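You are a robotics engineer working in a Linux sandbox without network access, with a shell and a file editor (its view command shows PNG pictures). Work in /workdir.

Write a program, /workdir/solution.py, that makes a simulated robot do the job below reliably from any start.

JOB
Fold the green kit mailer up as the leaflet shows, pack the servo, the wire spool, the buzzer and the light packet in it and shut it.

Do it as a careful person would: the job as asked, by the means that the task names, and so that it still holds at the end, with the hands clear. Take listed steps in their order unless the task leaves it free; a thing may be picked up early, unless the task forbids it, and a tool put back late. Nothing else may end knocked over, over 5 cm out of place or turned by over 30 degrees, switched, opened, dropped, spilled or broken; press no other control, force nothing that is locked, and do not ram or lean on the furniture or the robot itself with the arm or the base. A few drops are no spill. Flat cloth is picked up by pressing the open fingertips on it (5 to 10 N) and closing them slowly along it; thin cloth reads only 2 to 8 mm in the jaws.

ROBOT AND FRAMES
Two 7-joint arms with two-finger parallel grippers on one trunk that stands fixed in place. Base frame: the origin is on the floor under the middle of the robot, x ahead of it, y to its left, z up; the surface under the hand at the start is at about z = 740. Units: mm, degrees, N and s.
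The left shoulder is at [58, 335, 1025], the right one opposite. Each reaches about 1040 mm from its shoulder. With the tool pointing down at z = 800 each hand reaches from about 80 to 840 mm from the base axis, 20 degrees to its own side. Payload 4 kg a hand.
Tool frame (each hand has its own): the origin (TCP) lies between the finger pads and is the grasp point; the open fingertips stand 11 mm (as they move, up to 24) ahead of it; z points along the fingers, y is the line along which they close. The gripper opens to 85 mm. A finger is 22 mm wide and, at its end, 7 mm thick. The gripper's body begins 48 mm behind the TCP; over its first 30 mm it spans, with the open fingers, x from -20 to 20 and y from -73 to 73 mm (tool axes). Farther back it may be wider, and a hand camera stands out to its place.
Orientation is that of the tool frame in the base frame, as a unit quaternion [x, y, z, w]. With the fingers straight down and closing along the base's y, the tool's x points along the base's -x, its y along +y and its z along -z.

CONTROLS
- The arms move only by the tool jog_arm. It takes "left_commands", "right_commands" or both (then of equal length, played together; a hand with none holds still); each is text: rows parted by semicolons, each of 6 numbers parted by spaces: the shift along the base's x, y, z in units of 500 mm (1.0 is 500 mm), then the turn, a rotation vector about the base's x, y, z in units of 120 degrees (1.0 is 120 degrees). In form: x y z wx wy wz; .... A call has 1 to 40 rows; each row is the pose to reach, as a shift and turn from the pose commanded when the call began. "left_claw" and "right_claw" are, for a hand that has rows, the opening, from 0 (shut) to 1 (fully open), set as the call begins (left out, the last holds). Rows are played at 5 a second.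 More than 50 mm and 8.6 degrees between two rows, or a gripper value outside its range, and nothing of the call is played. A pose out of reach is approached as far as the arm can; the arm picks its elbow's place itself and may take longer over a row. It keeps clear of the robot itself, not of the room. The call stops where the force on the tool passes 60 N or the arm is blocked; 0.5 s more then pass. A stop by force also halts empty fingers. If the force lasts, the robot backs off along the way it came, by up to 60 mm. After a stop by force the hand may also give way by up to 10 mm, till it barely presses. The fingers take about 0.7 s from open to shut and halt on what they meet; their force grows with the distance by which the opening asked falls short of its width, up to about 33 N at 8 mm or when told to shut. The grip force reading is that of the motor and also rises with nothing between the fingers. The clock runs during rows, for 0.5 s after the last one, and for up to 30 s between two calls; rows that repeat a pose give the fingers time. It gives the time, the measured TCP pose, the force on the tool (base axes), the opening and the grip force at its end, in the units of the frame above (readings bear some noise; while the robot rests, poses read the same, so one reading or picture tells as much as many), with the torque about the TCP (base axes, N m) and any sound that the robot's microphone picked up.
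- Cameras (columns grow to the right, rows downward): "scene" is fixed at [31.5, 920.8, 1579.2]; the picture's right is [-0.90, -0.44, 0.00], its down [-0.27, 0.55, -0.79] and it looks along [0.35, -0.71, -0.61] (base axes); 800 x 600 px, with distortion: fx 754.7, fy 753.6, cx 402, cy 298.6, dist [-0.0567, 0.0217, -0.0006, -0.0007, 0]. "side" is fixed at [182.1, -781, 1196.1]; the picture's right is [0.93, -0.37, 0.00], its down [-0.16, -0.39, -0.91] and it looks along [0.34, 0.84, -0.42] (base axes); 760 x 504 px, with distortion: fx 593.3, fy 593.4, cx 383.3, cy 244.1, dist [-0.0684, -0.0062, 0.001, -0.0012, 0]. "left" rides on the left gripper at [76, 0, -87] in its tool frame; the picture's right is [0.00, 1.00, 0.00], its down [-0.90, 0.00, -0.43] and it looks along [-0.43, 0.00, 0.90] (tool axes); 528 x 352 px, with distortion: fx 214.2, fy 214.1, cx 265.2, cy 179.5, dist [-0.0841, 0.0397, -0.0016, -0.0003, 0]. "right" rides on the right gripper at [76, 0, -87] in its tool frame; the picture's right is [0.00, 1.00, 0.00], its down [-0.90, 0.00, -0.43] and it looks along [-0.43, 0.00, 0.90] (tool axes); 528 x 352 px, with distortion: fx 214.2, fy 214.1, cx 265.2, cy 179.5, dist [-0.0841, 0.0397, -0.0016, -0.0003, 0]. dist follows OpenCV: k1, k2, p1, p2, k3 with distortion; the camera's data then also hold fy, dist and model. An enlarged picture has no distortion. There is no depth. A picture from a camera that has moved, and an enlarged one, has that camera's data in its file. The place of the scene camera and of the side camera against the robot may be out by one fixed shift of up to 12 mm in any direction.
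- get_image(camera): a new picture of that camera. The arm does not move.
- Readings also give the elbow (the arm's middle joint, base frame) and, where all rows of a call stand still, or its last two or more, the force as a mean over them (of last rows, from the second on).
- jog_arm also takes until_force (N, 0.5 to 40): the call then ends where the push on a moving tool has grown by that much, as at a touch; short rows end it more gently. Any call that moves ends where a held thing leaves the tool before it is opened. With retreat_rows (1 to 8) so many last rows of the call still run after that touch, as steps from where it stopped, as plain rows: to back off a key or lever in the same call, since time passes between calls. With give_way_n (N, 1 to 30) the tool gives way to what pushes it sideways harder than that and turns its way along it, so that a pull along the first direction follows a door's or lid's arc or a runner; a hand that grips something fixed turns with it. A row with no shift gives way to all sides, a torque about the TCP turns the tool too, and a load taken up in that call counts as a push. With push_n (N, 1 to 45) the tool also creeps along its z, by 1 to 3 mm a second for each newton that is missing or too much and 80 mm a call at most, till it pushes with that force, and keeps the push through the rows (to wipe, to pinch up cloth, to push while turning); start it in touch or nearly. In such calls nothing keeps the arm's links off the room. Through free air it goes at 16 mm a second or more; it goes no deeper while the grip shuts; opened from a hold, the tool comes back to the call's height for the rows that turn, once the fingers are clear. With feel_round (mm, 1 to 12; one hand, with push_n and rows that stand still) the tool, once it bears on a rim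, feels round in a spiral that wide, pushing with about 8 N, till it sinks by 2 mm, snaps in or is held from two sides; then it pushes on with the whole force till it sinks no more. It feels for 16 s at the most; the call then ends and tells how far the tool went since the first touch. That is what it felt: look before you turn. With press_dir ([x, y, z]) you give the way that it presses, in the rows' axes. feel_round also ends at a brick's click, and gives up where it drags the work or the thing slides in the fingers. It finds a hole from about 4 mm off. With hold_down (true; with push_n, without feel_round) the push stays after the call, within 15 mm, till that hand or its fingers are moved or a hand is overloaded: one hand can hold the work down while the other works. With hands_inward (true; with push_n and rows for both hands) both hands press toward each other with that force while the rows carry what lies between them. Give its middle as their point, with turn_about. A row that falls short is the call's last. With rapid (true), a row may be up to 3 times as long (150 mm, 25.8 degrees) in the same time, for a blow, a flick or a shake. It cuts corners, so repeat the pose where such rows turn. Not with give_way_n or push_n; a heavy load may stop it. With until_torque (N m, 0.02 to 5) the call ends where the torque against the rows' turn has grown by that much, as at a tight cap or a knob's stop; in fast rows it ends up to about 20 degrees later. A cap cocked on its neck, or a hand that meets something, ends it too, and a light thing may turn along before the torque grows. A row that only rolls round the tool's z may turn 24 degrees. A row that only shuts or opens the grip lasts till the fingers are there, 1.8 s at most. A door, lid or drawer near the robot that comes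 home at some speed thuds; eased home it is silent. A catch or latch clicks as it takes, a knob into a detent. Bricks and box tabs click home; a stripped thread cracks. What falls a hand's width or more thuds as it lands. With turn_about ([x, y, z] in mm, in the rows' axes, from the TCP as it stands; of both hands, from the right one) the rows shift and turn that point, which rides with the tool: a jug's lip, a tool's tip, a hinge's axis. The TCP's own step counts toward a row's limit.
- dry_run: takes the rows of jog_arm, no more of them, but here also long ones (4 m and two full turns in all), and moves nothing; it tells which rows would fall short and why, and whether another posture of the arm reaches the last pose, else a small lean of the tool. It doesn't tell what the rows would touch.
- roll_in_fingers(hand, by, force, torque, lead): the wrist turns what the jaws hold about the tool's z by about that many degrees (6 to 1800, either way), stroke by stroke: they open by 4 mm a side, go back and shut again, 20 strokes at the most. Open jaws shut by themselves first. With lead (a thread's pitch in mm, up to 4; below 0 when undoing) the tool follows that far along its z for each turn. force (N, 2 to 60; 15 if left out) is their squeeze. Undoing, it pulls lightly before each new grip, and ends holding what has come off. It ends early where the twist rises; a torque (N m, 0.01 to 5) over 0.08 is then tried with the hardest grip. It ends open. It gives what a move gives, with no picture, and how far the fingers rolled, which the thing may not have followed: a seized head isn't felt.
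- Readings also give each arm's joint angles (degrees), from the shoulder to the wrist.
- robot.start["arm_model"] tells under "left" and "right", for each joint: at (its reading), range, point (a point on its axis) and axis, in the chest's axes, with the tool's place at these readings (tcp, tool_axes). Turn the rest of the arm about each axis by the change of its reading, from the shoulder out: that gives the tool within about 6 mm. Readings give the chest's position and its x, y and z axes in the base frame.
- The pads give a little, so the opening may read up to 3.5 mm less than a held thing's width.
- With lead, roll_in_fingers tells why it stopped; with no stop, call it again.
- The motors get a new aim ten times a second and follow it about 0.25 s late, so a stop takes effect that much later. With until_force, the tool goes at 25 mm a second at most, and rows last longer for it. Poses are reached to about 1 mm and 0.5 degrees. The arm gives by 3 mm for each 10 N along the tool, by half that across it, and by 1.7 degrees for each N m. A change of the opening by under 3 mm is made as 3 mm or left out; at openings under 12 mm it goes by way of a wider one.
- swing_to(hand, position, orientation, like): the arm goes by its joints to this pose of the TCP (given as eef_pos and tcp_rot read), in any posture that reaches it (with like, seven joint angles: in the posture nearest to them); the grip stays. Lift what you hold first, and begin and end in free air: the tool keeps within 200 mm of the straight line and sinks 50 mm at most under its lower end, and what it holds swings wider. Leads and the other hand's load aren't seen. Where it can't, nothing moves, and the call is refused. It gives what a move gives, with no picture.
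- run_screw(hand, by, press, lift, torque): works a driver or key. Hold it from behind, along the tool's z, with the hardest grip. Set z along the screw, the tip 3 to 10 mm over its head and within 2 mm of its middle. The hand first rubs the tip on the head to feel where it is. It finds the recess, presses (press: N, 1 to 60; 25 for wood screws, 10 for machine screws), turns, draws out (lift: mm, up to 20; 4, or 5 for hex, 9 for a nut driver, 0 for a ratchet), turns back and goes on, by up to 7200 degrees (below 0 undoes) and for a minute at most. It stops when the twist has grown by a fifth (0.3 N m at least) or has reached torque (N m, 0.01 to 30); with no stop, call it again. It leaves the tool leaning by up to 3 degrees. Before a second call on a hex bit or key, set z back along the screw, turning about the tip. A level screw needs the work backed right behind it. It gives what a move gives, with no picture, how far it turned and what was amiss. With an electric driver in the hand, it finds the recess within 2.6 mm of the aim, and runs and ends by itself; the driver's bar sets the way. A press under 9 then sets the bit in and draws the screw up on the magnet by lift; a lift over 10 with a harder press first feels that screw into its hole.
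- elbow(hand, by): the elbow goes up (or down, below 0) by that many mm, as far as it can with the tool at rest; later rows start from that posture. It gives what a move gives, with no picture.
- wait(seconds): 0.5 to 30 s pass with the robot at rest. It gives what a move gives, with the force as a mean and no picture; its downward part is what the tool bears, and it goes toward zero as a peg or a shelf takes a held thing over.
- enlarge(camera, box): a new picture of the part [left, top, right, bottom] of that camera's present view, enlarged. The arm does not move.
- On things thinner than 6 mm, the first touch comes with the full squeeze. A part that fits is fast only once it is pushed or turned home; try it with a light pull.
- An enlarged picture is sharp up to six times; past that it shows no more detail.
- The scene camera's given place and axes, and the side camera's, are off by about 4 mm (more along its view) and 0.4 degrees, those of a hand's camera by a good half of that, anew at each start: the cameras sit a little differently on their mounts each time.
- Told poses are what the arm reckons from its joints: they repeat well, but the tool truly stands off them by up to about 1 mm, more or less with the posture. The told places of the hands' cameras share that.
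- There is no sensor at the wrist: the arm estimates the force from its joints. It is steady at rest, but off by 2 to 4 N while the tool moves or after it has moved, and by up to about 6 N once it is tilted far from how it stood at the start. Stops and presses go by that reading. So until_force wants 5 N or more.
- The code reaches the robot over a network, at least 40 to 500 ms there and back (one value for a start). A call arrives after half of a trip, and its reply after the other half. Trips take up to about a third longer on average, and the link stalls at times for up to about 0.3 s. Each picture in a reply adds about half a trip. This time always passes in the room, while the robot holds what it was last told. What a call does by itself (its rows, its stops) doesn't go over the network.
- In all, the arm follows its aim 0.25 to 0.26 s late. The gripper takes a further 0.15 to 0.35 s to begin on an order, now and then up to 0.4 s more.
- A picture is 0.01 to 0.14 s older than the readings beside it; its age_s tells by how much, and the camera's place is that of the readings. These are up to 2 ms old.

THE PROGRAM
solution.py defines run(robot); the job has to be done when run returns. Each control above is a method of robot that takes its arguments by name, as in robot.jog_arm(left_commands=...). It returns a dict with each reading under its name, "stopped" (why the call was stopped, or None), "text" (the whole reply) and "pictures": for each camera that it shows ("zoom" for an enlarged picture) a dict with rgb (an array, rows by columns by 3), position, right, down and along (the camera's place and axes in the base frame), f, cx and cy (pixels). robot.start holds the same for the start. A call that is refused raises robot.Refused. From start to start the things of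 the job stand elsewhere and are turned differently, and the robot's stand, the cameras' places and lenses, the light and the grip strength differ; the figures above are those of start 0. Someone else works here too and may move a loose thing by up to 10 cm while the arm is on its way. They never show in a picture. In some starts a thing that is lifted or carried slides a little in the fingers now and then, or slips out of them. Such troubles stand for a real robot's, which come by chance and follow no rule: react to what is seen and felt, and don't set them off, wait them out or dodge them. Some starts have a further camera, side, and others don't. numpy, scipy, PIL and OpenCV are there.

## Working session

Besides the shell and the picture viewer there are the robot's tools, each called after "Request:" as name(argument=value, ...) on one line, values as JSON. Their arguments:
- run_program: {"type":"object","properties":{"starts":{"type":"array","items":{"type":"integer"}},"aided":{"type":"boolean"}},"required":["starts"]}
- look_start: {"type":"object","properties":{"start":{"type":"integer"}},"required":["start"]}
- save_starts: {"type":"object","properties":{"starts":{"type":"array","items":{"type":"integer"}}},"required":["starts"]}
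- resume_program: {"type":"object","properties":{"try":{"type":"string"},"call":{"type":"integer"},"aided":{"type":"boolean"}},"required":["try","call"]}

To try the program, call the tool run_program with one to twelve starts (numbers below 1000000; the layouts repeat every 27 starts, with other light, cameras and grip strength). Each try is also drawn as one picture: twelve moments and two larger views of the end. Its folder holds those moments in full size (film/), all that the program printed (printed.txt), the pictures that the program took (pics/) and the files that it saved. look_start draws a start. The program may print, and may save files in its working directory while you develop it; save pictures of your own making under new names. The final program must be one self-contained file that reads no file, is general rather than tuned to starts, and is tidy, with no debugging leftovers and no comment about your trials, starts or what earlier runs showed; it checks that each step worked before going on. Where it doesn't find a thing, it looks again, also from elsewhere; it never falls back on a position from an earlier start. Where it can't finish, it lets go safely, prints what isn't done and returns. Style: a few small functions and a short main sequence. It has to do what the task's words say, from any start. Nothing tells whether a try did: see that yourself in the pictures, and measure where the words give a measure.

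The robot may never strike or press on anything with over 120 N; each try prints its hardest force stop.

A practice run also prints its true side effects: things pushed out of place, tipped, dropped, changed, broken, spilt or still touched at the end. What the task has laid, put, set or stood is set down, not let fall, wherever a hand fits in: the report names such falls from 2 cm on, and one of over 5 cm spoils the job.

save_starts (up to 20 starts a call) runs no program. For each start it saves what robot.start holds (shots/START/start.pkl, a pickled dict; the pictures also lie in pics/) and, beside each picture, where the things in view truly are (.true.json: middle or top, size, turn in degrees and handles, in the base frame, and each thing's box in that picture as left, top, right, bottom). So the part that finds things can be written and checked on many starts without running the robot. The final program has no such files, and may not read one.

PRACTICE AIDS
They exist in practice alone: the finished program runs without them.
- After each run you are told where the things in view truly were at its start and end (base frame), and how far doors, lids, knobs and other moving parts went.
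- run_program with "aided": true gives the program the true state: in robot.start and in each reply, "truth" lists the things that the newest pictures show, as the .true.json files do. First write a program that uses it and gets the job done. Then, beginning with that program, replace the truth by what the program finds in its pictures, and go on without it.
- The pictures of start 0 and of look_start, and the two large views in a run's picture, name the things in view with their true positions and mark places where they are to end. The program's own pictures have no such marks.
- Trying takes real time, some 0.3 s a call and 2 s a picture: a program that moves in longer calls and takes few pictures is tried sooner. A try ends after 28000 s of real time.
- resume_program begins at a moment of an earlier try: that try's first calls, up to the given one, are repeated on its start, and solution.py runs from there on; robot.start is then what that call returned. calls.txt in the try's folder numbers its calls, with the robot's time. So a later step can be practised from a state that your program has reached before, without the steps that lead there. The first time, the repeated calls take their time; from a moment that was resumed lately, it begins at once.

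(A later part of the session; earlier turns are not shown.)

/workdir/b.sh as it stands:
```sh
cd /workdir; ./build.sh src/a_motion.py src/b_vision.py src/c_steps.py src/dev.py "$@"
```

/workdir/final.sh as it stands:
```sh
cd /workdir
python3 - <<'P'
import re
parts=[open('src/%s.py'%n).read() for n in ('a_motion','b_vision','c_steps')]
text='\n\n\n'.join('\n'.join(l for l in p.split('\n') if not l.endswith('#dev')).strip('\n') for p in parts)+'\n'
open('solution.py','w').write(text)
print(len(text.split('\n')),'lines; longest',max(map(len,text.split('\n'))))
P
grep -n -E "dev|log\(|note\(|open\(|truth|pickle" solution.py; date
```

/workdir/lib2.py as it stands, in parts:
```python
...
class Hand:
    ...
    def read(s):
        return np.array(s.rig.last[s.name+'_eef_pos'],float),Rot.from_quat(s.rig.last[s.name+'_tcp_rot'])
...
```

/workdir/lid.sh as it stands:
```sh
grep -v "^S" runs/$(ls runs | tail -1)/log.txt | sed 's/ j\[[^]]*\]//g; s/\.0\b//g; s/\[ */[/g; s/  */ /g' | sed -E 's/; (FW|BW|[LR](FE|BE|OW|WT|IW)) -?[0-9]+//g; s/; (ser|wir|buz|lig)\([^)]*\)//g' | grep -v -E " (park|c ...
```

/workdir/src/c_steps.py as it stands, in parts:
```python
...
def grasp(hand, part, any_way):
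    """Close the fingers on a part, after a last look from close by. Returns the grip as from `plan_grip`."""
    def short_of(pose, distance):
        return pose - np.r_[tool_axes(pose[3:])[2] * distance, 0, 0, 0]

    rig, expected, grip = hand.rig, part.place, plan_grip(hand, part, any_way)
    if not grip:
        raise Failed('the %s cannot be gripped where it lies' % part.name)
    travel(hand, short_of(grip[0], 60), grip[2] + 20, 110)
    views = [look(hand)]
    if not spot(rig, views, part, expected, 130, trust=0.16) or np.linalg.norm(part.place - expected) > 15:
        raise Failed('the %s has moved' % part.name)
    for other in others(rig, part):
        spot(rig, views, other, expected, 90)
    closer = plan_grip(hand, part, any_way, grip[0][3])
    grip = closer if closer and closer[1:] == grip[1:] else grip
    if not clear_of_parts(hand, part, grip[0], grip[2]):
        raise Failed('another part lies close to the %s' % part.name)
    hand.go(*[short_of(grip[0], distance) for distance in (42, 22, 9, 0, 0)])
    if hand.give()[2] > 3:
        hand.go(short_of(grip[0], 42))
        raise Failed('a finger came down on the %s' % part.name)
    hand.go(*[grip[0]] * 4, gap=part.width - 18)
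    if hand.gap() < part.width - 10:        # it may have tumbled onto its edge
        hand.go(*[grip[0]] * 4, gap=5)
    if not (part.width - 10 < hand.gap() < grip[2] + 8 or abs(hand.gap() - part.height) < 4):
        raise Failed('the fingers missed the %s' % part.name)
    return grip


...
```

Request:
run_program(starts=[1,3,8,14], aided=true)

```text
start 1: the program ran to its end; ended at 228 s after 137 calls; force stops 0; side effects: none; picture: runs/070_start1/film.png
truly, at the start (base frame, mm): green kit mailer middle [321.0, -24.0, 741.0], turned -64.0 degrees; servo middle [312.0, 317.0, 749.0], turned 172.0 degrees; green kit mailer inside top [325.0, -22.0, 743.0], turned -64.0 degrees; wire spool middle [492.0, 276.0, 750.0], turned -35.0 degrees; buzzer middle [459.0, -379.0, 748.0], turned -138.0 degrees; light packet middle [334.0, -411.0, 749.0], turned 178.0 degrees; green kit mailer tuck flap middle [553.0, 87.0, 741.0], turned to -0.0 degrees (shut 90.0, open 0.0); green kit mailer lid middle [479.0, 51.0, 741.0], turned to -0.0 degrees (shut 90.0, open 0.0); green kit mailer left lid wing middle [431.0, 151.0, 741.0], turned to 0.0 degrees (shut 90.0, open 0.0); green kit mailer right inner wall middle [407.0, -204.0, 741.0], turned to 0.0 degrees (shut 90.0, open 0.0); green kit mailer right wall top middle [393.0, -173.0, 741.0], turned to 0.0 degrees (shut 90.0, open 0.0); green kit mailer right lid wing middle [527.0, -48.0, 741.0], turned to 0.0 degrees (shut 90.0, open 0.0); green kit mailer back wall middle [401.0, 14.0, 741.0], turned to -0.0 degrees (shut 90.0, open 0.0); green kit mailer left back ear middle [348.0, 121.0, 741.0], turned to 0.0 degrees (shut 90.0, open 0.0); green kit mailer right outer wall middle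 [377.0, -141.0, 741.0], turned to -0.0 degrees (shut 90.0, open 0.0); leaflet middle [751.0, -74.0, 873.0], turned -96.0 degrees
truly, at the end (base frame, mm): green kit mailer middle [321.0, -24.0, 741.0], turned -64.0 degrees; servo middle [620.0, 355.0, 749.0], turned 180.0 degrees; green kit mailer inside top [325.0, -22.0, 743.0], turned -64.0 degrees; wire spool middle [501.0, 354.0, 750.0], turned -35.0 degrees; buzzer middle [559.0, -395.0, 748.0], turned -48.0 degrees; light packet middle [460.0, -429.0, 749.0], turned -180.0 degrees; green kit mailer left back ear middle [348.0, 121.0, 741.0], turned to 0.0 degrees (shut 90.0, open 0.0); green kit mailer left lid wing middle [431.0, 151.0, 741.0], turned to 0.0 degrees (shut 90.0, open 0.0); green kit mailer left inner wall middle [235.0, 155.0, 741.0], turned to 0.0 degrees (shut 90.0, open 0.0); green kit mailer left wall top middle [250.0, 124.0, 741.0], turned to 0.0 degrees (shut 90.0, open 0.0); green kit mailer left outer wall middle [265.0, 93.0, 741.0], turned to -0.0 degrees (shut 90.0, open 0.0); green kit mailer right inner wall middle [407.0, -204.0, 741.0], turned to 0.0 degrees (shut 90.0, open 0.0); green kit mailer lid middle [479.0, 51.0, 741.0], turned to -0.0 degrees (shut 90.0, open 0.0); green kit mailer back wall middle [401.0, 14.0, 741.0], turned to -0.0 degrees (shut 90.0, open 0.0); green kit mailer left front ear middle [191.0, 47.0, 741.0], turned to -0.0 degrees (shut 90.0, open 0.0); rover wheel middle [485.0, -670.0, 773.0], turned 0.0 degrees
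truly, parts that move: green kit mailer tuck flap turns from 90 (shut) to 0 (open) degrees: -0 at the start, -0 to -0 on the way, -0 at the end; green kit mailer lid turns from 90 (shut) to 0 (open) degrees: -0 at the start, -0 to -0 on the way, -0 at the end; green kit mailer left lid wing turns from 90 (shut) to 0 (open) degrees: 0 at the start, 0 to 0 on the way, 0 at the end; green kit mailer right inner wall turns from 90 (shut) to 0 (open) degrees: 0 at the start, 0 to 0 on the way, 0 at the end; green kit mailer right wall top turns from 90 (shut) to 0 (open) degrees: 0 at the start, 0 to 0 on the way, 0 at the end; green kit mailer right lid wing turns from 90 (shut) to 0 (open) degrees: 0 at the start, 0 to 0 on the way, 0 at the end; green kit mailer back wall turns from 90 (shut) to 0 (open) degrees: -0 at the start, -0 to -0 on the way, -0 at the end; green kit mailer left back ear turns from 90 (shut) to 0 (open) degrees: 0 at the start, 0 to 0 on the way, 0 at the end
Trouble: the fingers missed the buzzer
The mailer is folded, packed and shut.

start 3: the program ran to its end; ended at 324 s after 166 calls; force stops 0; side effects: none; picture: runs/070_start3/film.png
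truly, at the start (base frame, mm): green kit mailer middle [353.0, -69.0, 741.0], turned -78.0 degrees; servo middle [443.0, 199.0, 749.0], turned 46.0 degrees; green kit mailer inside top [357.0, -68.0, 743.0], turned -78.0 degrees; wire spool middle [573.0, 167.0, 750.0], turned -162.0 degrees; buzzer middle [468.0, -345.0, 748.0], turned -88.0 degrees; light packet middle [287.0, -415.0, 749.0], turned 111.0 degrees; green kit mailer left back ear middle [412.0, 67.0, 741.0], turned to 0.0 degrees (shut 90.0, open 0.0); green kit mailer left lid wing middle [500.0, 76.0, 741.0], turned to 0.0 degrees (shut 90.0, open 0.0); green kit mailer right inner wall middle [395.0, -263.0, 741.0], turned to 0.0 degrees (shut 90.0, open 0.0); green kit mailer right wall top middle [388.0, -230.0, 741.0], turned to 0.0 degrees (shut 90.0, open 0.0); green kit mailer left wall top middle [318.0, 92.0, 741.0], turned to 0.0 degrees (shut 90.0, open 0.0); green kit mailer left outer wall middle [325.0, 58.0, 741.0], turned to -0.0 degrees (shut 90.0, open 0.0); green kit mailer left inner wall middle [310.0, 126.0, 741.0], turned to 0.0 degrees (shut 90.0, open 0.0); green kit mailer right back ear middle [463.0, -167.0, 741.0], turned to 0.0 degrees (shut 90.0, open 0.0); green kit mailer back wall middle [439.0, -50.0, 741.0], turned to -0.0 degrees (shut 90.0, open 0.0); green kit mailer lid middle [523.0, -32.0, 741.0], turned to -0.0 degrees (shut 90.0, open 0.0)
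truly, at the end (base frame, mm): green kit mailer middle [353.0, -69.0, 741.0], turned -78.0 degrees; servo middle [650.0, 435.0, 749.0], turned 178.0 degrees; green kit mailer inside top [357.0, -68.0, 743.0], turned -78.0 degrees; wire spool middle [560.0, 494.0, 750.0], turned -72.0 degrees; buzzer middle [620.0, -435.0, 748.0], turned 2.0 degrees; light packet middle [468.0, -396.0, 749.0], turned 0.0 degrees; green kit mailer left inner wall middle [310.0, 126.0, 741.0], turned to 0.0 degrees (shut 90.0, open 0.0); green kit mailer left wall top middle [318.0, 92.0, 741.0], turned to 0.0 degrees (shut 90.0, open 0.0); green kit mailer left outer wall middle [325.0, 58.0, 741.0], turned to -0.0 degrees (shut 90.0, open 0.0); green kit mailer left back ear middle [412.0, 67.0, 741.0], turned to 0.0 degrees (shut 90.0, open 0.0); green kit mailer left lid wing middle [500.0, 76.0, 741.0], turned to 0.0 degrees (shut 90.0, open 0.0); green kit mailer left front ear middle [243.0, 30.0, 741.0], turned to -0.0 degrees (shut 90.0, open 0.0); green kit mailer right inner wall middle [395.0, -263.0, 741.0], turned to 0.0 degrees (shut 90.0, open 0.0); green kit mailer back wall middle [439.0, -50.0, 741.0], turned to -0.0 degrees (shut 90.0, open 0.0); rover wheel middle [485.0, -720.0, 773.0], turned 0.0 degrees; green kit mailer right lid wing middle [547.0, -139.0, 741.0], turned to 0.0 degrees (shut 90.0, open 0.0)
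truly, parts that move: green kit mailer left back ear turns from 90 (shut) to 0 (open) degrees: 0 at the start, 0 to 0 on the way, 0 at the end; green kit mailer left lid wing turns from 90 (shut) to 0 (open) degrees: 0 at the start, 0 to 0 on the way, 0 at the end; green kit mailer right inner wall turns from 90 (shut) to 0 (open) degrees: 0 at the start, 0 to 0 on the way, 0 at the end; green kit mailer right wall top turns from 90 (shut) to 0 (open) degrees: 0 at the start, 0 to 0 on the way, 0 at the end; green kit mailer left wall top turns from 90 (shut) to 0 (open) degrees: 0 at the start, 0 to 0 on the way, 0 at the end; green kit mailer left outer wall turns from 90 (shut) to 0 (open) degrees: -0 at the start, -0 to -0 on the way, -0 at the end; green kit mailer left inner wall turns from 90 (shut) to 0 (open) degrees: 0 at the start, 0 to 0 on the way, 0 at the end; green kit mailer right back ear turns from 90 (shut) to 0 (open) degrees: 0 at the start, 0 to 0 on the way, 0 at the end
Trouble: the light packet has moved
Trouble: the fingers missed the light packet
Trouble: the fingers missed the buzzer
The mailer is folded, packed and shut.

start 8: the program ran to its end; ended at 239 s after 136 calls; force stops 0; side effects: none; picture: runs/070_start8/film.png
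truly, at the start (base frame, mm): green kit mailer middle [405.0, -1.0, 741.0], turned -67.0 degrees; servo middle [439.0, 254.0, 749.0], turned -139.0 degrees; green kit mailer inside top [409.0, 1.0, 743.0], turned -67.0 degrees; wire spool middle [591.0, 285.0, 750.0], turned -120.0 degrees; buzzer middle [670.0, -338.0, 748.0], turned -159.0 degrees; light packet middle [618.0, -181.0, 749.0], turned -6.0 degrees; green kit mailer left lid wing middle [523.0, 169.0, 741.0], turned to 0.0 degrees (shut 90.0, open 0.0); green kit mailer left back ear middle [438.0, 144.0, 741.0], turned to 0.0 degrees (shut 90.0, open 0.0); green kit mailer lid middle [566.0, 68.0, 741.0], turned to -0.0 degrees (shut 90.0, open 0.0); green kit mailer left wall top middle [340.0, 151.0, 741.0], turned to 0.0 degrees (shut 90.0, open 0.0); green kit mailer left outer wall middle [354.0, 119.0, 741.0], turned to -0.0 degrees (shut 90.0, open 0.0); green kit mailer back wall middle [486.0, 34.0, 741.0], turned to -0.0 degrees (shut 90.0, open 0.0); green kit mailer left inner wall middle [327.0, 182.0, 741.0], turned to 0.0 degrees (shut 90.0, open 0.0); green kit mailer tuck flap middle [642.0, 100.0, 741.0], turned to -0.0 degrees (shut 90.0, open 0.0); green kit mailer right inner wall middle [483.0, -184.0, 741.0], turned to 0.0 degrees (shut 90.0, open 0.0); green kit mailer right wall top middle [470.0, -152.0, 741.0], turned to 0.0 degrees (shut 90.0, open 0.0)
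truly, at the end (base frame, mm): green kit mailer middle [405.0, -1.0, 741.0], turned -67.0 degrees; servo middle [619.0, 394.0, 749.0], turned -1.0 degrees; green kit mailer inside top [409.0, 1.0, 743.0], turned -67.0 degrees; wire spool middle [500.0, 413.0, 750.0], turned -30.0 degrees; buzzer middle [560.0, -354.0, 748.0], turned -70.0 degrees; light packet middle [671.0, -388.0, 749.0], turned 0.0 degrees; green kit mailer left inner wall middle [327.0, 182.0, 741.0], turned to 0.0 degrees (shut 90.0, open 0.0); green kit mailer left wall top middle [340.0, 151.0, 741.0], turned to 0.0 degrees (shut 90.0, open 0.0); green kit mailer left back ear middle [438.0, 144.0, 741.0], turned to 0.0 degrees (shut 90.0, open 0.0); green kit mailer left outer wall middle [354.0, 119.0, 741.0], turned to -0.0 degrees (shut 90.0, open 0.0); green kit mailer left lid wing middle [523.0, 169.0, 741.0], turned to 0.0 degrees (shut 90.0, open 0.0); green kit mailer right inner wall middle [483.0, -184.0, 741.0], turned to 0.0 degrees (shut 90.0, open 0.0); green kit mailer right wall top middle [470.0, -152.0, 741.0], turned to 0.0 degrees (shut 90.0, open 0.0); green kit mailer left front ear middle [278.0, 76.0, 741.0], turned to -0.0 degrees (shut 90.0, open 0.0); rover wheel middle [585.0, -620.0, 773.0], turned 0.0 degrees; green kit mailer right outer wall middle [456.0, -120.0, 741.0], turned to -0.0 degrees (shut 90.0, open 0.0)
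truly, parts that move: green kit mailer left lid wing turns from 90 (shut) to 0 (open) degrees: 0 at the start, 0 to 0 on the way, 0 at the end; green kit mailer left back ear turns from 90 (shut) to 0 (open) degrees: 0 at the start, 0 to 0 on the way, 0 at the end; green kit mailer lid turns from 90 (shut) to 0 (open) degrees: -0 at the start, -0 to -0 on the way, -0 at the end; green kit mailer left wall top turns from 90 (shut) to 0 (open) degrees: 0 at the start, 0 to 0 on the way, 0 at the end; green kit mailer left outer wall turns from 90 (shut) to 0 (open) degrees: -0 at the start, -0 to -0 on the way, -0 at the end; green kit mailer back wall turns from 90 (shut) to 0 (open) degrees: -0 at the start, -0 to -0 on the way, -0 at the end; green kit mailer left inner wall turns from 90 (shut) to 0 (open) degrees: 0 at the start, 0 to 0 on the way, 0 at the end; green kit mailer tuck flap turns from 90 (shut) to 0 (open) degrees: -0 at the start, -0 to -0 on the way, -0 at the end
Trouble: the fingers missed the buzzer
The mailer is folded, packed and shut.

start 14: the program ran to its end; ended at 249 s after 136 calls; force stops 0; side effects: none; picture: runs/070_start14/film.png
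truly, at the start (base frame, mm): green kit mailer middle [409.0, -39.0, 741.0], turned -70.0 degrees; servo middle [549.0, 329.0, 749.0], turned 139.0 degrees; green kit mailer inside top [412.0, -38.0, 743.0], turned -70.0 degrees; wire spool middle [484.0, 199.0, 750.0], turned 64.0 degrees; buzzer middle [595.0, -292.0, 748.0], turned -168.0 degrees; light packet middle [345.0, -289.0, 749.0], turned 68.0 degrees; green kit mailer left lid wing middle [534.0, 125.0, 741.0], turned to 0.0 degrees (shut 90.0, open 0.0); green kit mailer left back ear middle [448.0, 103.0, 741.0], turned to 0.0 degrees (shut 90.0, open 0.0); green kit mailer right inner wall middle [478.0, -226.0, 741.0], turned to 0.0 degrees (shut 90.0, open 0.0); green kit mailer right wall top middle [466.0, -194.0, 741.0], turned to 0.0 degrees (shut 90.0, open 0.0); green kit mailer right outer wall middle [454.0, -161.0, 741.0], turned to -0.0 degrees (shut 90.0, open 0.0); green kit mailer lid middle [572.0, 21.0, 741.0], turned to -0.0 degrees (shut 90.0, open 0.0); green kit mailer right back ear middle [532.0, -122.0, 741.0], turned to 0.0 degrees (shut 90.0, open 0.0); green kit mailer tuck flap middle [650.0, 50.0, 741.0], turned to -0.0 degrees (shut 90.0, open 0.0); green kit mailer back wall middle [491.0, -9.0, 741.0], turned to -0.0 degrees (shut 90.0, open 0.0); green kit mailer left wall top middle [352.0, 115.0, 741.0], turned to 0.0 degrees (shut 90.0, open 0.0)
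truly, at the end (base frame, mm): green kit mailer middle [409.0, -39.0, 741.0], turned -70.0 degrees; servo middle [650.0, 355.0, 749.0], turned -1.0 degrees; green kit mailer inside top [412.0, -38.0, 743.0], turned -70.0 degrees; wire spool middle [505.0, 369.0, 750.0], turned -159.0 degrees; buzzer middle [500.0, -394.0, 748.0], turned -79.0 degrees; light packet middle [591.0, -445.0, 749.0], turned 0.0 degrees; green kit mailer left inner wall middle [340.0, 148.0, 741.0], turned to 0.0 degrees (shut 90.0, open 0.0); green kit mailer left wall top middle [352.0, 115.0, 741.0], turned to 0.0 degrees (shut 90.0, open 0.0); green kit mailer left back ear middle [448.0, 103.0, 741.0], turned to 0.0 degrees (shut 90.0, open 0.0); green kit mailer right inner wall middle [478.0, -226.0, 741.0], turned to 0.0 degrees (shut 90.0, open 0.0); green kit mailer left outer wall middle [364.0, 83.0, 741.0], turned to -0.0 degrees (shut 90.0, open 0.0); green kit mailer left lid wing middle [534.0, 125.0, 741.0], turned to 0.0 degrees (shut 90.0, open 0.0); green kit mailer right wall top middle [466.0, -194.0, 741.0], turned to 0.0 degrees (shut 90.0, open 0.0); green kit mailer left front ear middle [286.0, 43.0, 741.0], turned to -0.0 degrees (shut 90.0, open 0.0); green kit mailer right outer wall middle [454.0, -161.0, 741.0], turned to -0.0 degrees (shut 90.0, open 0.0); green kit mailer right front ear middle [369.0, -182.0, 741.0], turned to -0.0 degrees (shut 90.0, open 0.0)
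truly, parts that move: green kit mailer left lid wing turns from 90 (shut) to 0 (open) degrees: 0 at the start, 0 to 0 on the way, 0 at the end; green kit mailer left back ear turns from 90 (shut) to 0 (open) degrees: 0 at the start, 0 to 0 on the way, 0 at the end; green kit mailer right inner wall turns from 90 (shut) to 0 (open) degrees: 0 at the start, 0 to 0 on the way, 0 at the end; green kit mailer right wall top turns from 90 (shut) to 0 (open) degrees: 0 at the start, 0 to 0 on the way, 0 at the end; green kit mailer right outer wall turns from 90 (shut) to 0 (open) degrees: -0 at the start, -0 to -0 on the way, -0 at the end; green kit mailer lid turns from 90 (shut) to 0 (open) degrees: -0 at the start, -0 to -0 on the way, -0 at the end; green kit mailer right back ear turns from 90 (shut) to 0 (open) degrees: 0 at the start, 0 to 0 on the way, 0 at the end; green kit mailer tuck flap turns from 90 (shut) to 0 (open) degrees: -0 at the start, -0 to -0 on the way, -0 at the end
Trouble: the fingers missed the buzzer
The mailer is folded, packed and shut.
```

```bash
cd /workdir && for s in 1 8 14; do grep -E "^[.TP!]" runs/070_start$s/log.txt | sed 's/ j\[[^]]*\]//g; s/  */ /g; s/\[ /[/g' | grep -B11 -A0 "missed the buzzer" | grep -v " 0.00$" | cut -c1-120; done
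```

```text
. 179 travel r 102.7 351.8 130.8 -0 0 -0 F[-1 1 -1] e[0.7 -0.3 0.8] g85
P 179 s030 buz 0.95 (459 -382 0) err[0. -3.]
! strict True any [99. 355. 1. 0. 0. 0.]
. 182 travel r 99.6 354.7 61.6 -0 0 -0 F[0 -1 -1] e[0.6 -0.4 0.2] g62
P 182 s031 buz 0.95 (460 -382 0) err[1. -3.]
P 182 s031 lig 0.95 (461 -430 0) err[1. -1.] 0
! 186 grasp r 99.3 355.6 50.1 -61 0 -0 F[0 0 -1] e[0. 0. 0.] g62 right hand out of reach, approached as far as the arm c
! 187 grasp r 97.8 355.3 50.1 -61 0 -0 F[0 0 -1] e[0. 0. 0.] g24 right hand out of reach, approached as far as the arm c
! 189 grasp r 97.9 355.3 48.9 -61 0 -0 F[0 1 -1] e[0. 0. 0.] g5 right hand out of reach, approached as far as the arm ca
! 189 TROUBLE again the fingers missed the buzzer
. 188 travel r 263.4 337.8 129.9 -0 0 -0 F[0 1 4] e[-0.1 0.2 -0.1] g85
P 188 s030 buz 0.94 (671 -341 0) err[1. -3.]
! strict True any [266. 340. 1. 0. 0. 0.]
. 191 travel r 265.5 339.2 61.3 -0 0 -0 F[2 -2 5] e[-1. -0.4 -0.1] g62
P 191 s031 buz 0.95 (670 -340 0) err[0. -2.]
P 191 s031 lig 0.91 (664 -389 0) err[-7. -1.] 0
! 194 grasp r 265.7 339.6 54.4 -33 0 -0 F[1 -1 1] e[0. 0. 0.] g62 right hand out of reach, approached as far as the arm 
! 195 grasp r 265.8 339.6 54.5 -33 0 -0 F[1 -1 1] e[0. 0. 0.] g24 right hand out of reach, approached as far as the arm 
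! 197 grasp r 265.8 339.6 54.5 -33 0 -0 F[1 -1 1] e[0. 0. 0.] g4 right hand out of reach, approached as far as the arm c
! 197 TROUBLE again the fingers missed the buzzer
. 195 travel r 183.3 356.0 130.1 0 0 -0 F[-1 -1 0] e[0.1 -0.1 0.1] g85
P 195 s030 buz 0.94 (591 -398 0) err[1. -3.]
! strict True any [183. 358. 1. 0. 0. 0.]
. 198 travel r 183.3 357.5 61.8 0 0 -0 F[0 -1 0] e[0.1 -0.6 0.4] g62
P 198 s031 buz 0.95 (591 -398 0) err[1. -3.]
P 198 s031 lig 0.95 (591 -447 0) err[0. -2.] 0
! 202 grasp r 183.1 358.5 54.1 -39 -0 0 F[-1 0 0] e[0. 0. 0.] g62 right hand out of reach, approached as far as the arm 
! 203 grasp r 183.0 358.6 54.1 -39 -0 0 F[-1 0 0] e[0. 0. 0.] g24 right hand out of reach, approached as far as the arm 
! 205 grasp r 183.0 358.6 54.1 -39 -0 0 F[-1 0 0] e[0. 0. 0.] g4 right hand out of reach, approached as far as the arm c
! 205 TROUBLE again the fingers missed the buzzer
```

```bash
cd /workdir && python3 - <<'P'
s=open('src/c_steps.py').read()
old="""    grip = closer if closer and closer[1:] == grip[1:] else grip
"""
new="""    if closer and closer[1:] == grip[1:] and abs(closer[0][3] - grip[0][3]) < 30:
        grip = closer
"""
assert old in s; s=s.replace(old,new)
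open('src/c_steps.py','w').write(s)
P
./final.sh && cp solution.py old/final_v4.py && python3 -m pyflakes solution.py 2>&1 | head; python3 -c "import ast;ast.parse(open('/workdir/solution.py').read())"
```

```text
1420 lines; longest 120
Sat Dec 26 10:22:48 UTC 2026
python3.13: No module named pyflakes
```

Request:
run_program(starts=[20025,20026,20027,20028,20029,20030,20031,20032,20033,20034,20035,20036])

```text
start 20025: the program ran to its end; ended at 842 s after 362 calls; force stops 0; side effects: none; picture: runs/071_start20025/film.png
truly, at the start (base frame, mm): green kit mailer middle [370.0, 1.0, 741.0], turned -117.0 degrees; servo middle [420.0, 344.0, 749.0], turned 56.0 degrees; green kit mailer inside top [374.0, -1.0, 743.0], turned -117.0 degrees; wire spool middle [602.0, 359.0, 750.0], turned -164.0 degrees; buzzer middle [611.0, -355.0, 748.0], turned 66.0 degrees; light packet middle [497.0, -268.0, 749.0], turned 146.0 degrees; green kit mailer left inner wall middle [461.0, 178.0, 741.0], turned to 0.0 degrees (shut 90.0, open 0.0); green kit mailer left wall top middle [445.0, 148.0, 741.0], turned to 0.0 degrees (shut 90.0, open 0.0); green kit mailer left outer wall middle [429.0, 117.0, 741.0], turned to -0.0 degrees (shut 90.0, open 0.0); green kit mailer left back ear middle [502.0, 68.0, 741.0], turned to 0.0 degrees (shut 90.0, open 0.0); green kit mailer right lid wing middle [476.0, -177.0, 741.0], turned to 0.0 degrees (shut 90.0, open 0.0); green kit mailer left front ear middle [348.0, 147.0, 741.0], turned to -0.0 degrees (shut 90.0, open 0.0); green kit mailer left lid wing middle [576.0, 20.0, 741.0], turned to 0.0 degrees (shut 90.0, open 0.0); green kit mailer right back ear middle [393.0, -145.0, 741.0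], turned to 0.0 degrees (shut 90.0, open 0.0); green kit mailer lid middle [526.0, -78.0, 741.0], turned to -0.0 degrees (shut 90.0, open 0.0); green kit mailer tuck flap middle [600.0, -116.0, 741.0], turned to -0.0 degrees (shut 90.0, open 0.0)
truly, at the end (base frame, mm): green kit mailer middle [448.0, -7.0, 741.0], turned -88.0 degrees; servo middle [474.0, -40.0, 752.0], turned -89.0 degrees; green kit mailer inside top [452.0, -7.0, 743.0], turned -88.0 degrees; wire spool middle [472.0, 24.0, 753.0], turned -163.0 degrees; buzzer middle [421.0, 39.0, 751.0], turned 65.0 degrees; light packet middle [421.0, -30.0, 752.0], turned -89.0 degrees; green kit mailer right wall top middle [451.0, -102.0, 805.0], turned to 83.6 degrees (shut 90.0, open 0.0); green kit mailer left wall top middle [445.0, 88.0, 804.0], turned to 91.3 degrees (shut 90.0, open 0.0); green kit mailer left outer wall middle [445.0, 91.0, 773.0], turned to 89.6 degrees (shut 90.0, open 0.0); green kit mailer right outer wall middle [451.0, -105.0, 773.0], turned to 89.6 degrees (shut 90.0, open 0.0); green kit mailer left front ear middle [413.0, 87.0, 772.0], turned to 89.5 degrees (shut 90.0, open 0.0); green kit mailer right inner wall middle [451.0, -98.0, 774.0], turned to 95.7 degrees (shut 90.0, open 0.0); green kit mailer right front ear middle [419.0, -103.0, 772.0], turned to 89.5 degrees (shut 90.0, open 0.0); green kit mailer left inner wall middle [445.0, 84.0, 773.0], turned to 88.0 degrees (shut 90.0, open 0.0); green kit mailer left lid wing middle [446.0, 80.0, 779.0], turned to 90.2 degrees (shut 90.0, open 0.0); green kit mailer right lid wing middle [452.0, -93.0, 779.0], turned to 91.1 degrees (shut 90.0, open 0.0)
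truly, parts that move: green kit mailer left inner wall turns from 90 (shut) to 0 (open) degrees: 0 at the start, 0 to 99.1 on the way, 88 at the end; green kit mailer left wall top turns from 90 (shut) to 0 (open) degrees: 0 at the start, -0.6 to 98.5 on the way, 91.3 at the end; green kit mailer left outer wall turns from 90 (shut) to 0 (open) degrees: -0 at the start, -0.1 to 90.4 on the way, 89.6 at the end; green kit mailer left back ear turns from 90 (shut) to 0 (open) degrees: 0 at the start, -70 to 143.4 on the way, 89.5 at the end; green kit mailer right lid wing turns from 90 (shut) to 0 (open) degrees: 0 at the start, 0 to 157.8 on the way, 91.1 at the end; green kit mailer left front ear turns from 90 (shut) to 0 (open) degrees: -0 at the start, -54.3 to 139.8 on the way, 89.5 at the end; green kit mailer left lid wing turns from 90 (shut) to 0 (open) degrees: 0 at the start, 0 to 156.5 on the way, 90.2 at the end; green kit mailer right back ear turns from 90 (shut) to 0 (open) degrees: 0 at the start, -70 to 142.7 on the way, 89.5 at the end
The mailer is folded, packed and shut.

start 20026: the program ran to its end; ended at 967 s after 398 calls; force stops 0; side effects: none; picture: runs/071_start20026/film.png
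truly, at the start (base frame, mm): green kit mailer middle [311.0, 53.0, 741.0], turned -74.0 degrees; servo middle [404.0, 365.0, 749.0], turned 163.0 degrees; green kit mailer inside top [315.0, 55.0, 743.0], turned -74.0 degrees; wire spool middle [510.0, 294.0, 750.0], turned 137.0 degrees; buzzer middle [338.0, -268.0, 748.0], turned -65.0 degrees; light packet middle [513.0, -177.0, 749.0], turned -16.0 degrees; green kit mailer left lid wing middle [448.0, 208.0, 741.0], turned to 0.0 degrees (shut 90.0, open 0.0); green kit mailer left back ear middle [361.0, 193.0, 741.0], turned to 0.0 degrees (shut 90.0, open 0.0); green kit mailer lid middle [479.0, 102.0, 741.0], turned to -0.0 degrees (shut 90.0, open 0.0); green kit mailer tuck flap middle [558.0, 125.0, 741.0], turned to -0.0 degrees (shut 90.0, open 0.0); rover wheel middle [485.0, -570.0, 773.0], turned 0.0 degrees; green kit mailer back wall middle [396.0, 78.0, 741.0], turned to -0.0 degrees (shut 90.0, open 0.0); green kit mailer left wall top middle [265.0, 212.0, 741.0], turned to 0.0 degrees (shut 90.0, open 0.0); green kit mailer left inner wall middle [256.0, 245.0, 741.0], turned to 0.0 degrees (shut 90.0, open 0.0); green kit mailer left outer wall middle [275.0, 178.0, 741.0], turned to -0.0 degrees (shut 90.0, open 0.0); rover wheel middle [385.0, -570.0, 773.0], turned 0.0 degrees
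truly, at the end (base frame, mm): green kit mailer middle [450.0, -8.0, 741.0], turned -92.0 degrees; servo middle [478.0, -42.0, 752.0], turned 89.0 degrees; green kit mailer inside top [454.0, -8.0, 743.0], turned -92.0 degrees; wire spool middle [480.0, 20.0, 753.0], turned 133.0 degrees; buzzer middle [429.0, 39.0, 751.0], turned -67.0 degrees; light packet middle [425.0, -30.0, 752.0], turned 87.0 degrees; green kit mailer right wall top middle [447.0, -103.0, 805.0], turned to 88.5 degrees (shut 90.0, open 0.0); green kit mailer left wall top middle [453.0, 87.0, 804.0], turned to 94.6 degrees (shut 90.0, open 0.0); green kit mailer left outer wall middle [453.0, 91.0, 773.0], turned to 89.6 degrees (shut 90.0, open 0.0); green kit mailer right outer wall middle [446.0, -106.0, 773.0], turned to 89.6 degrees (shut 90.0, open 0.0); green kit mailer left front ear middle [421.0, 88.0, 772.0], turned to 89.5 degrees (shut 90.0, open 0.0); green kit mailer right inner wall middle [447.0, -99.0, 774.0], turned to 90.8 degrees (shut 90.0, open 0.0); green kit mailer right back ear middle [477.0, -104.0, 771.0], turned to 89.5 degrees (shut 90.0, open 0.0); green kit mailer left inner wall middle [453.0, 83.0, 773.0], turned to 84.7 degrees (shut 90.0, open 0.0); green kit mailer right lid wing middle [448.0, -94.0, 779.0], turned to 91.1 degrees (shut 90.0, open 0.0); green kit mailer left lid wing middle [454.0, 78.0, 779.0], turned to 91.7 degrees (shut 90.0, open 0.0)
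truly, parts that move: green kit mailer left lid wing turns from 90 (shut) to 0 (open) degrees: 0 at the start, 0 to 157.6 on the way, 91.7 at the end; green kit mailer left back ear turns from 90 (shut) to 0 (open) degrees: 0 at the start, -71.7 to 144.3 on the way, 89.5 at the end; green kit mailer lid turns from 90 (shut) to 0 (open) degrees: -0 at the start, -14.1 to 91.2 on the way, 91.2 at the end; green kit mailer tuck flap turns from 90 (shut) to 0 (open) degrees: -0 at the start, -0 to 113.6 on the way, 88.4 at the end; green kit mailer back wall turns from 90 (shut) to 0 (open) degrees: -0 at the start, -0 to 160.4 on the way, 91.2 at the end; green kit mailer left wall top turns from 90 (shut) to 0 (open) degrees: 0 at the start, -0.6 to 99.2 on the way, 94.6 at the end; green kit mailer left inner wall turns from 90 (shut) to 0 (open) degrees: 0 at the start, 0 to 110.6 on the way, 84.7 at the end; green kit mailer left outer wall turns from 90 (shut) to 0 (open) degrees: -0 at the start, -0.1 to 90.4 on the way, 89.6 at the end
Trouble: the light packet slipped
The mailer is folded, packed and shut.

start 20027: the program ran to its end; ended at 882 s after 413 calls; force stops 0; side effects: none; picture: runs/071_start20027/film.png
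truly, at the start (base frame, mm): green kit mailer middle [320.0, -31.0, 741.0], turned -80.0 degrees; servo middle [420.0, 325.0, 749.0], turned 137.0 degrees; green kit mailer inside top [324.0, -30.0, 743.0], turned -80.0 degrees; wire spool middle [404.0, 245.0, 750.0], turned 87.0 degrees; buzzer middle [477.0, -311.0, 748.0], turned -17.0 degrees; light packet middle [586.0, -235.0, 749.0], turned 16.0 degrees; green kit mailer right lid wing middle [511.0, -110.0, 741.0], turned to 0.0 degrees (shut 90.0, open 0.0); green kit mailer right back ear middle [426.0, -134.0, 741.0], turned to 0.0 degrees (shut 90.0, open 0.0); green kit mailer left lid wing middle [474.0, 108.0, 741.0], turned to 0.0 degrees (shut 90.0, open 0.0); green kit mailer right wall top middle [348.0, -193.0, 741.0], turned to 0.0 degrees (shut 90.0, open 0.0); green kit mailer right inner wall middle [354.0, -227.0, 741.0], turned to 0.0 degrees (shut 90.0, open 0.0); green kit mailer right outer wall middle [342.0, -159.0, 741.0], turned to -0.0 degrees (shut 90.0, open 0.0); green kit mailer lid middle [492.0, -1.0, 741.0], turned to -0.0 degrees (shut 90.0, open 0.0); leaflet middle [752.0, 65.0, 873.0], turned -95.0 degrees; green kit mailer back wall middle [407.0, -16.0, 741.0], turned to -0.0 degrees (shut 90.0, open 0.0); green kit mailer left back ear middle [385.0, 102.0, 741.0], turned to 0.0 degrees (shut 90.0, open 0.0)
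truly, at the end (base frame, mm): green kit mailer middle [450.0, -9.0, 741.0], turned -89.0 degrees; servo middle [480.0, -43.0, 752.0], turned 94.0 degrees; green kit mailer inside top [454.0, -9.0, 743.0], turned -89.0 degrees; wire spool middle [477.0, 20.0, 753.0], turned 83.0 degrees; buzzer middle [427.0, 37.0, 751.0], turned -15.0 degrees; light packet middle [428.0, -32.0, 752.0], turned 89.0 degrees; green kit mailer right wall top middle [450.0, -104.0, 805.0], turned to 85.9 degrees (shut 90.0, open 0.0); green kit mailer left wall top middle [449.0, 86.0, 804.0], turned to 94.6 degrees (shut 90.0, open 0.0); green kit mailer right outer wall middle [450.0, -108.0, 773.0], turned to 89.6 degrees (shut 90.0, open 0.0); green kit mailer left outer wall middle [449.0, 89.0, 773.0], turned to 89.6 degrees (shut 90.0, open 0.0); green kit mailer right front ear middle [419.0, -105.0, 772.0], turned to 89.5 degrees (shut 90.0, open 0.0); green kit mailer right inner wall middle [450.0, -101.0, 774.0], turned to 93.4 degrees (shut 90.0, open 0.0); green kit mailer right lid wing middle [451.0, -96.0, 779.0], turned to 91.5 degrees (shut 90.0, open 0.0); green kit mailer left front ear middle [417.0, 86.0, 772.0], turned to 89.5 degrees (shut 90.0, open 0.0); green kit mailer right back ear middle [481.0, -104.0, 771.0], turned to 89.5 degrees (shut 90.0, open 0.0); green kit mailer left inner wall middle [449.0, 82.0, 773.0], turned to 84.7 degrees (shut 90.0, open 0.0)
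truly, parts that move: green kit mailer right lid wing turns from 90 (shut) to 0 (open) degrees: 0 at the start, -0.1 to 159.5 on the way, 91.5 at the end; green kit mailer right back ear turns from 90 (shut) to 0 (open) degrees: 0 at the start, -69.5 to 143.2 on the way, 89.5 at the end; green kit mailer left lid wing turns from 90 (shut) to 0 (open) degrees: 0 at the start, 0 to 157.4 on the way, 91 at the end; green kit mailer right wall top turns from 90 (shut) to 0 (open) degrees: 0 at the start, -0.5 to 88.7 on the way, 85.9 at the end; green kit mailer right inner wall turns from 90 (shut) to 0 (open) degrees: 0 at the start, 0 to 109.4 on the way, 93.4 at the end; green kit mailer right outer wall turns from 90 (shut) to 0 (open) degrees: -0 at the start, -0.1 to 90.4 on the way, 89.6 at the end; green kit mailer lid turns from 90 (shut) to 0 (open) degrees: -0 at the start, -12.4 to 91.2 on the way, 91.2 at the end; green kit mailer back wall turns from 90 (shut) to 0 (open) degrees: -0 at the start, -0 to 159.8 on the way, 91.2 at the end
Trouble: the fingers missed the wire spool
The mailer is folded, packed and shut.

start 20028: the program ran to its end; ended at 963 s after 404 calls; force stops 0; side effects: none; picture: runs/071_start20028/film.png
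truly, at the start (base frame, mm): green kit mailer middle [352.0, 9.0, 741.0], turned -94.0 degrees; servo middle [385.0, 313.0, 749.0], turned 52.0 degrees; green kit mailer inside top [356.0, 8.0, 743.0], turned -94.0 degrees; wire spool middle [552.0, 303.0, 750.0], turned -97.0 degrees; buzzer middle [523.0, -250.0, 748.0], turned -92.0 degrees; light packet middle [384.0, -303.0, 749.0], turned -77.0 degrees; green kit mailer right back ear middle [430.0, -117.0, 741.0], turned to 0.0 degrees (shut 90.0, open 0.0); green kit mailer right lid wing middle [519.0, -113.0, 741.0], turned to 0.0 degrees (shut 90.0, open 0.0); green kit mailer right outer wall middle [343.0, -121.0, 741.0], turned to -0.0 degrees (shut 90.0, open 0.0); green kit mailer right wall top middle [341.0, -156.0, 741.0], turned to 0.0 degrees (shut 90.0, open 0.0); green kit mailer left lid wing middle [534.0, 107.0, 741.0], turned to 0.0 degrees (shut 90.0, open 0.0); green kit mailer right inner wall middle [338.0, -190.0, 741.0], turned to 0.0 degrees (shut 90.0, open 0.0); green kit mailer left inner wall middle [365.0, 207.0, 741.0], turned to 0.0 degrees (shut 90.0, open 0.0); green kit mailer back wall middle [440.0, 2.0, 741.0], turned to -0.0 degrees (shut 90.0, open 0.0); green kit mailer left back ear middle [446.0, 122.0, 741.0], turned to 0.0 degrees (shut 90.0, open 0.0); green kit mailer lid middle [526.0, -3.0, 741.0], turned to -0.0 degrees (shut 90.0, open 0.0)
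truly, at the end (base frame, mm): green kit mailer middle [452.0, -8.0, 741.0], turned -90.0 degrees; servo middle [478.0, -42.0, 752.0], turned -89.0 degrees; green kit mailer inside top [456.0, -8.0, 743.0], turned -90.0 degrees; wire spool middle [479.0, 21.0, 753.0], turned -99.0 degrees; buzzer middle [429.0, 38.0, 751.0], turned -92.0 degrees; light packet middle [427.0, -30.0, 752.0], turned -91.0 degrees; green kit mailer right wall top middle [452.0, -103.0, 805.0], turned to 90.0 degrees (shut 90.0, open 0.0); green kit mailer left wall top middle [452.0, 87.0, 804.0], turned to 94.3 degrees (shut 90.0, open 0.0); green kit mailer right outer wall middle [452.0, -107.0, 773.0], turned to 89.6 degrees (shut 90.0, open 0.0); green kit mailer left outer wall middle [452.0, 91.0, 773.0], turned to 89.6 degrees (shut 90.0, open 0.0); green kit mailer left front ear middle [420.0, 87.0, 772.0], turned to 89.5 degrees (shut 90.0, open 0.0); green kit mailer right front ear middle [420.0, -103.0, 772.0], turned to 89.5 degrees (shut 90.0, open 0.0); green kit mailer right inner wall middle [452.0, -99.0, 774.0], turned to 89.4 degrees (shut 90.0, open 0.0); green kit mailer left inner wall middle [452.0, 83.0, 773.0], turned to 85.1 degrees (shut 90.0, open 0.0); green kit mailer right lid wing middle [453.0, -94.0, 779.0], turned to 91.6 degrees (shut 90.0, open 0.0); green kit mailer left lid wing middle [453.0, 78.0, 779.0], turned to 92.1 degrees (shut 90.0, open 0.0)
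truly, parts that move: green kit mailer right back ear turns from 90 (shut) to 0 (open) degrees: 0 at the start, -70 to 144.2 on the way, 89.5 at the end; green kit mailer right lid wing turns from 90 (shut) to 0 (open) degrees: 0 at the start, 0 to 158.4 on the way, 91.6 at the end; green kit mailer right outer wall turns from 90 (shut) to 0 (open) degrees: -0 at the start, -0.1 to 90.4 on the way, 89.6 at the end; green kit mailer right wall top turns from 90 (shut) to 0 (open) degrees: 0 at the start, -0.4 to 92.8 on the way, 90 at the end; green kit mailer left lid wing turns from 90 (shut) to 0 (open) degrees: 0 at the start, 0 to 159.7 on the way, 92.1 at the end; green kit mailer right inner wall turns from 90 (shut) to 0 (open) degrees: 0 at the start, 0 to 110.7 on the way, 89.4 at the end; green kit mailer left inner wall turns from 90 (shut) to 0 (open) degrees: 0 at the start, 0 to 109.9 on the way, 85.1 at the end; green kit mailer back wall turns from 90 (shut) to 0 (open) degrees: -0 at the start, -0 to 159.8 on the way, 91.2 at the end
The mailer is folded, packed and shut.

start 20029: the program ran to its end; ended at 894 s after 383 calls; force stops 0; side effects: none; picture: runs/071_start20029/film.png
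truly, at the start (base frame, mm): green kit mailer middle [352.0, 72.0, 741.0], turned -111.0 degrees; servo middle [407.0, 387.0, 749.0], turned -40.0 degrees; green kit mailer inside top [355.0, 71.0, 743.0], turned -111.0 degrees; wire spool middle [582.0, 264.0, 750.0], turned -17.0 degrees; buzzer middle [500.0, -290.0, 748.0], turned 38.0 degrees; light packet middle [617.0, -210.0, 749.0], turned 161.0 degrees; green kit mailer right lid wing middle [476.0, -93.0, 741.0], turned to 0.0 degrees (shut 90.0, open 0.0); green kit mailer tuck flap middle [592.0, -20.0, 741.0], turned to -0.0 degrees (shut 90.0, open 0.0); green kit mailer lid middle [515.0, 10.0, 741.0], turned to -0.0 degrees (shut 90.0, open 0.0); green kit mailer left inner wall middle [423.0, 258.0, 741.0], turned to 0.0 degrees (shut 90.0, open 0.0); green kit mailer right back ear middle [390.0, -71.0, 741.0], turned to 0.0 degrees (shut 90.0, open 0.0); green kit mailer left wall top middle [410.0, 226.0, 741.0], turned to 0.0 degrees (shut 90.0, open 0.0); green kit mailer back wall middle [434.0, 41.0, 741.0], turned to -0.0 degrees (shut 90.0, open 0.0); green kit mailer left back ear middle [475.0, 153.0, 741.0], turned to 0.0 degrees (shut 90.0, open 0.0); green kit mailer left outer wall middle [398.0, 193.0, 741.0], turned to -0.0 degrees (shut 90.0, open 0.0); leaflet middle [805.0, -16.0, 873.0], turned -91.0 degrees
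truly, at the end (base frame, mm): green kit mailer middle [451.0, -4.0, 741.0], turned -89.0 degrees; servo middle [479.0, -38.0, 752.0], turned -89.0 degrees; green kit mailer inside top [455.0, -4.0, 743.0], turned -89.0 degrees; wire spool middle [479.0, 26.0, 753.0], turned -18.0 degrees; buzzer middle [429.0, 42.0, 751.0], turned 39.0 degrees; light packet middle [428.0, -26.0, 752.0], turned -90.0 degrees; green kit mailer right wall top middle [452.0, -99.0, 805.0], turned to 89.1 degrees (shut 90.0, open 0.0); green kit mailer left wall top middle [450.0, 91.0, 804.0], turned to 94.1 degrees (shut 90.0, open 0.0); green kit mailer right outer wall middle [452.0, -102.0, 773.0], turned to 89.6 degrees (shut 90.0, open 0.0); green kit mailer left outer wall middle [450.0, 95.0, 773.0], turned to 89.6 degrees (shut 90.0, open 0.0); green kit mailer right inner wall middle [452.0, -95.0, 774.0], turned to 90.3 degrees (shut 90.0, open 0.0); green kit mailer right front ear middle [420.0, -99.0, 772.0], turned to 89.5 degrees (shut 90.0, open 0.0); green kit mailer left front ear middle [418.0, 91.0, 772.0], turned to 89.5 degrees (shut 90.0, open 0.0); green kit mailer right lid wing middle [453.0, -90.0, 779.0], turned to 92.2 degrees (shut 90.0, open 0.0); green kit mailer right back ear middle [483.0, -99.0, 771.0], turned to 89.5 degrees (shut 90.0, open 0.0); green kit mailer left inner wall middle [450.0, 87.0, 773.0], turned to 85.3 degrees (shut 90.0, open 0.0)
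truly, parts that move: green kit mailer right lid wing turns from 90 (shut) to 0 (open) degrees: 0 at the start, 0 to 158.9 on the way, 92.2 at the end; green kit mailer tuck flap turns from 90 (shut) to 0 (open) degrees: -0 at the start, -0 to 115.7 on the way, 88.4 at the end; green kit mailer lid turns from 90 (shut) to 0 (open) degrees: -0 at the start, -12.6 to 91.2 on the way, 91.2 at the end; green kit mailer left inner wall turns from 90 (shut) to 0 (open) degrees: 0 at the start, 0 to 105.7 on the way, 85.3 at the end; green kit mailer right back ear turns from 90 (shut) to 0 (open) degrees: 0 at the start, -70.1 to 145.6 on the way, 89.5 at the end; green kit mailer left wall top turns from 90 (shut) to 0 (open) degrees: 0 at the start, -0.5 to 98.9 on the way, 94.1 at the end; green kit mailer back wall turns from 90 (shut) to 0 (open) degrees: -0 at the start, -0 to 159.9 on the way, 91.2 at the end; green kit mailer left back ear turns from 90 (shut) to 0 (open) degrees: 0 at the start, -70.1 to 143.6 on the way, 89.7 at the end
The mailer is folded, packed and shut.

start 20030: the program ran to its end; ended at 904 s after 405 calls; force stops 0; side effects: none; picture: runs/071_start20030/film.png
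truly, at the start (base frame, mm): green kit mailer middle [318.0, -18.0, 741.0], turned -111.0 degrees; servo middle [575.0, 197.0, 749.0], turned -4.0 degrees; green kit mailer inside top [321.0, -20.0, 743.0], turned -111.0 degrees; wire spool middle [296.0, 299.0, 750.0], turned -121.0 degrees; buzzer middle [328.0, -304.0, 748.0], turned 166.0 degrees; light packet middle [446.0, -396.0, 749.0], turned -147.0 degrees; green kit mailer right lid wing middle [440.0, -185.0, 741.0], turned to 0.0 degrees (shut 90.0, open 0.0); green kit mailer left back ear middle [442.0, 62.0, 741.0], turned to 0.0 degrees (shut 90.0, open 0.0); green kit mailer left lid wing middle [521.0, 20.0, 741.0], turned to 0.0 degrees (shut 90.0, open 0.0); green kit mailer left inner wall middle [391.0, 167.0, 741.0], turned to 0.0 degrees (shut 90.0, open 0.0); green kit mailer left wall top middle [378.0, 135.0, 741.0], turned to 0.0 degrees (shut 90.0, open 0.0); green kit mailer left outer wall middle [365.0, 103.0, 741.0], turned to -0.0 degrees (shut 90.0, open 0.0); green kit mailer right back ear middle [354.0, -161.0, 741.0], turned to 0.0 degrees (shut 90.0, open 0.0); green kit mailer tuck flap middle [557.0, -112.0, 741.0], turned to -0.0 degrees (shut 90.0, open 0.0); green kit mailer lid middle [480.0, -82.0, 741.0], turned to -0.0 degrees (shut 90.0, open 0.0); green kit mailer back wall middle [400.0, -50.0, 741.0], turned to -0.0 degrees (shut 90.0, open 0.0)
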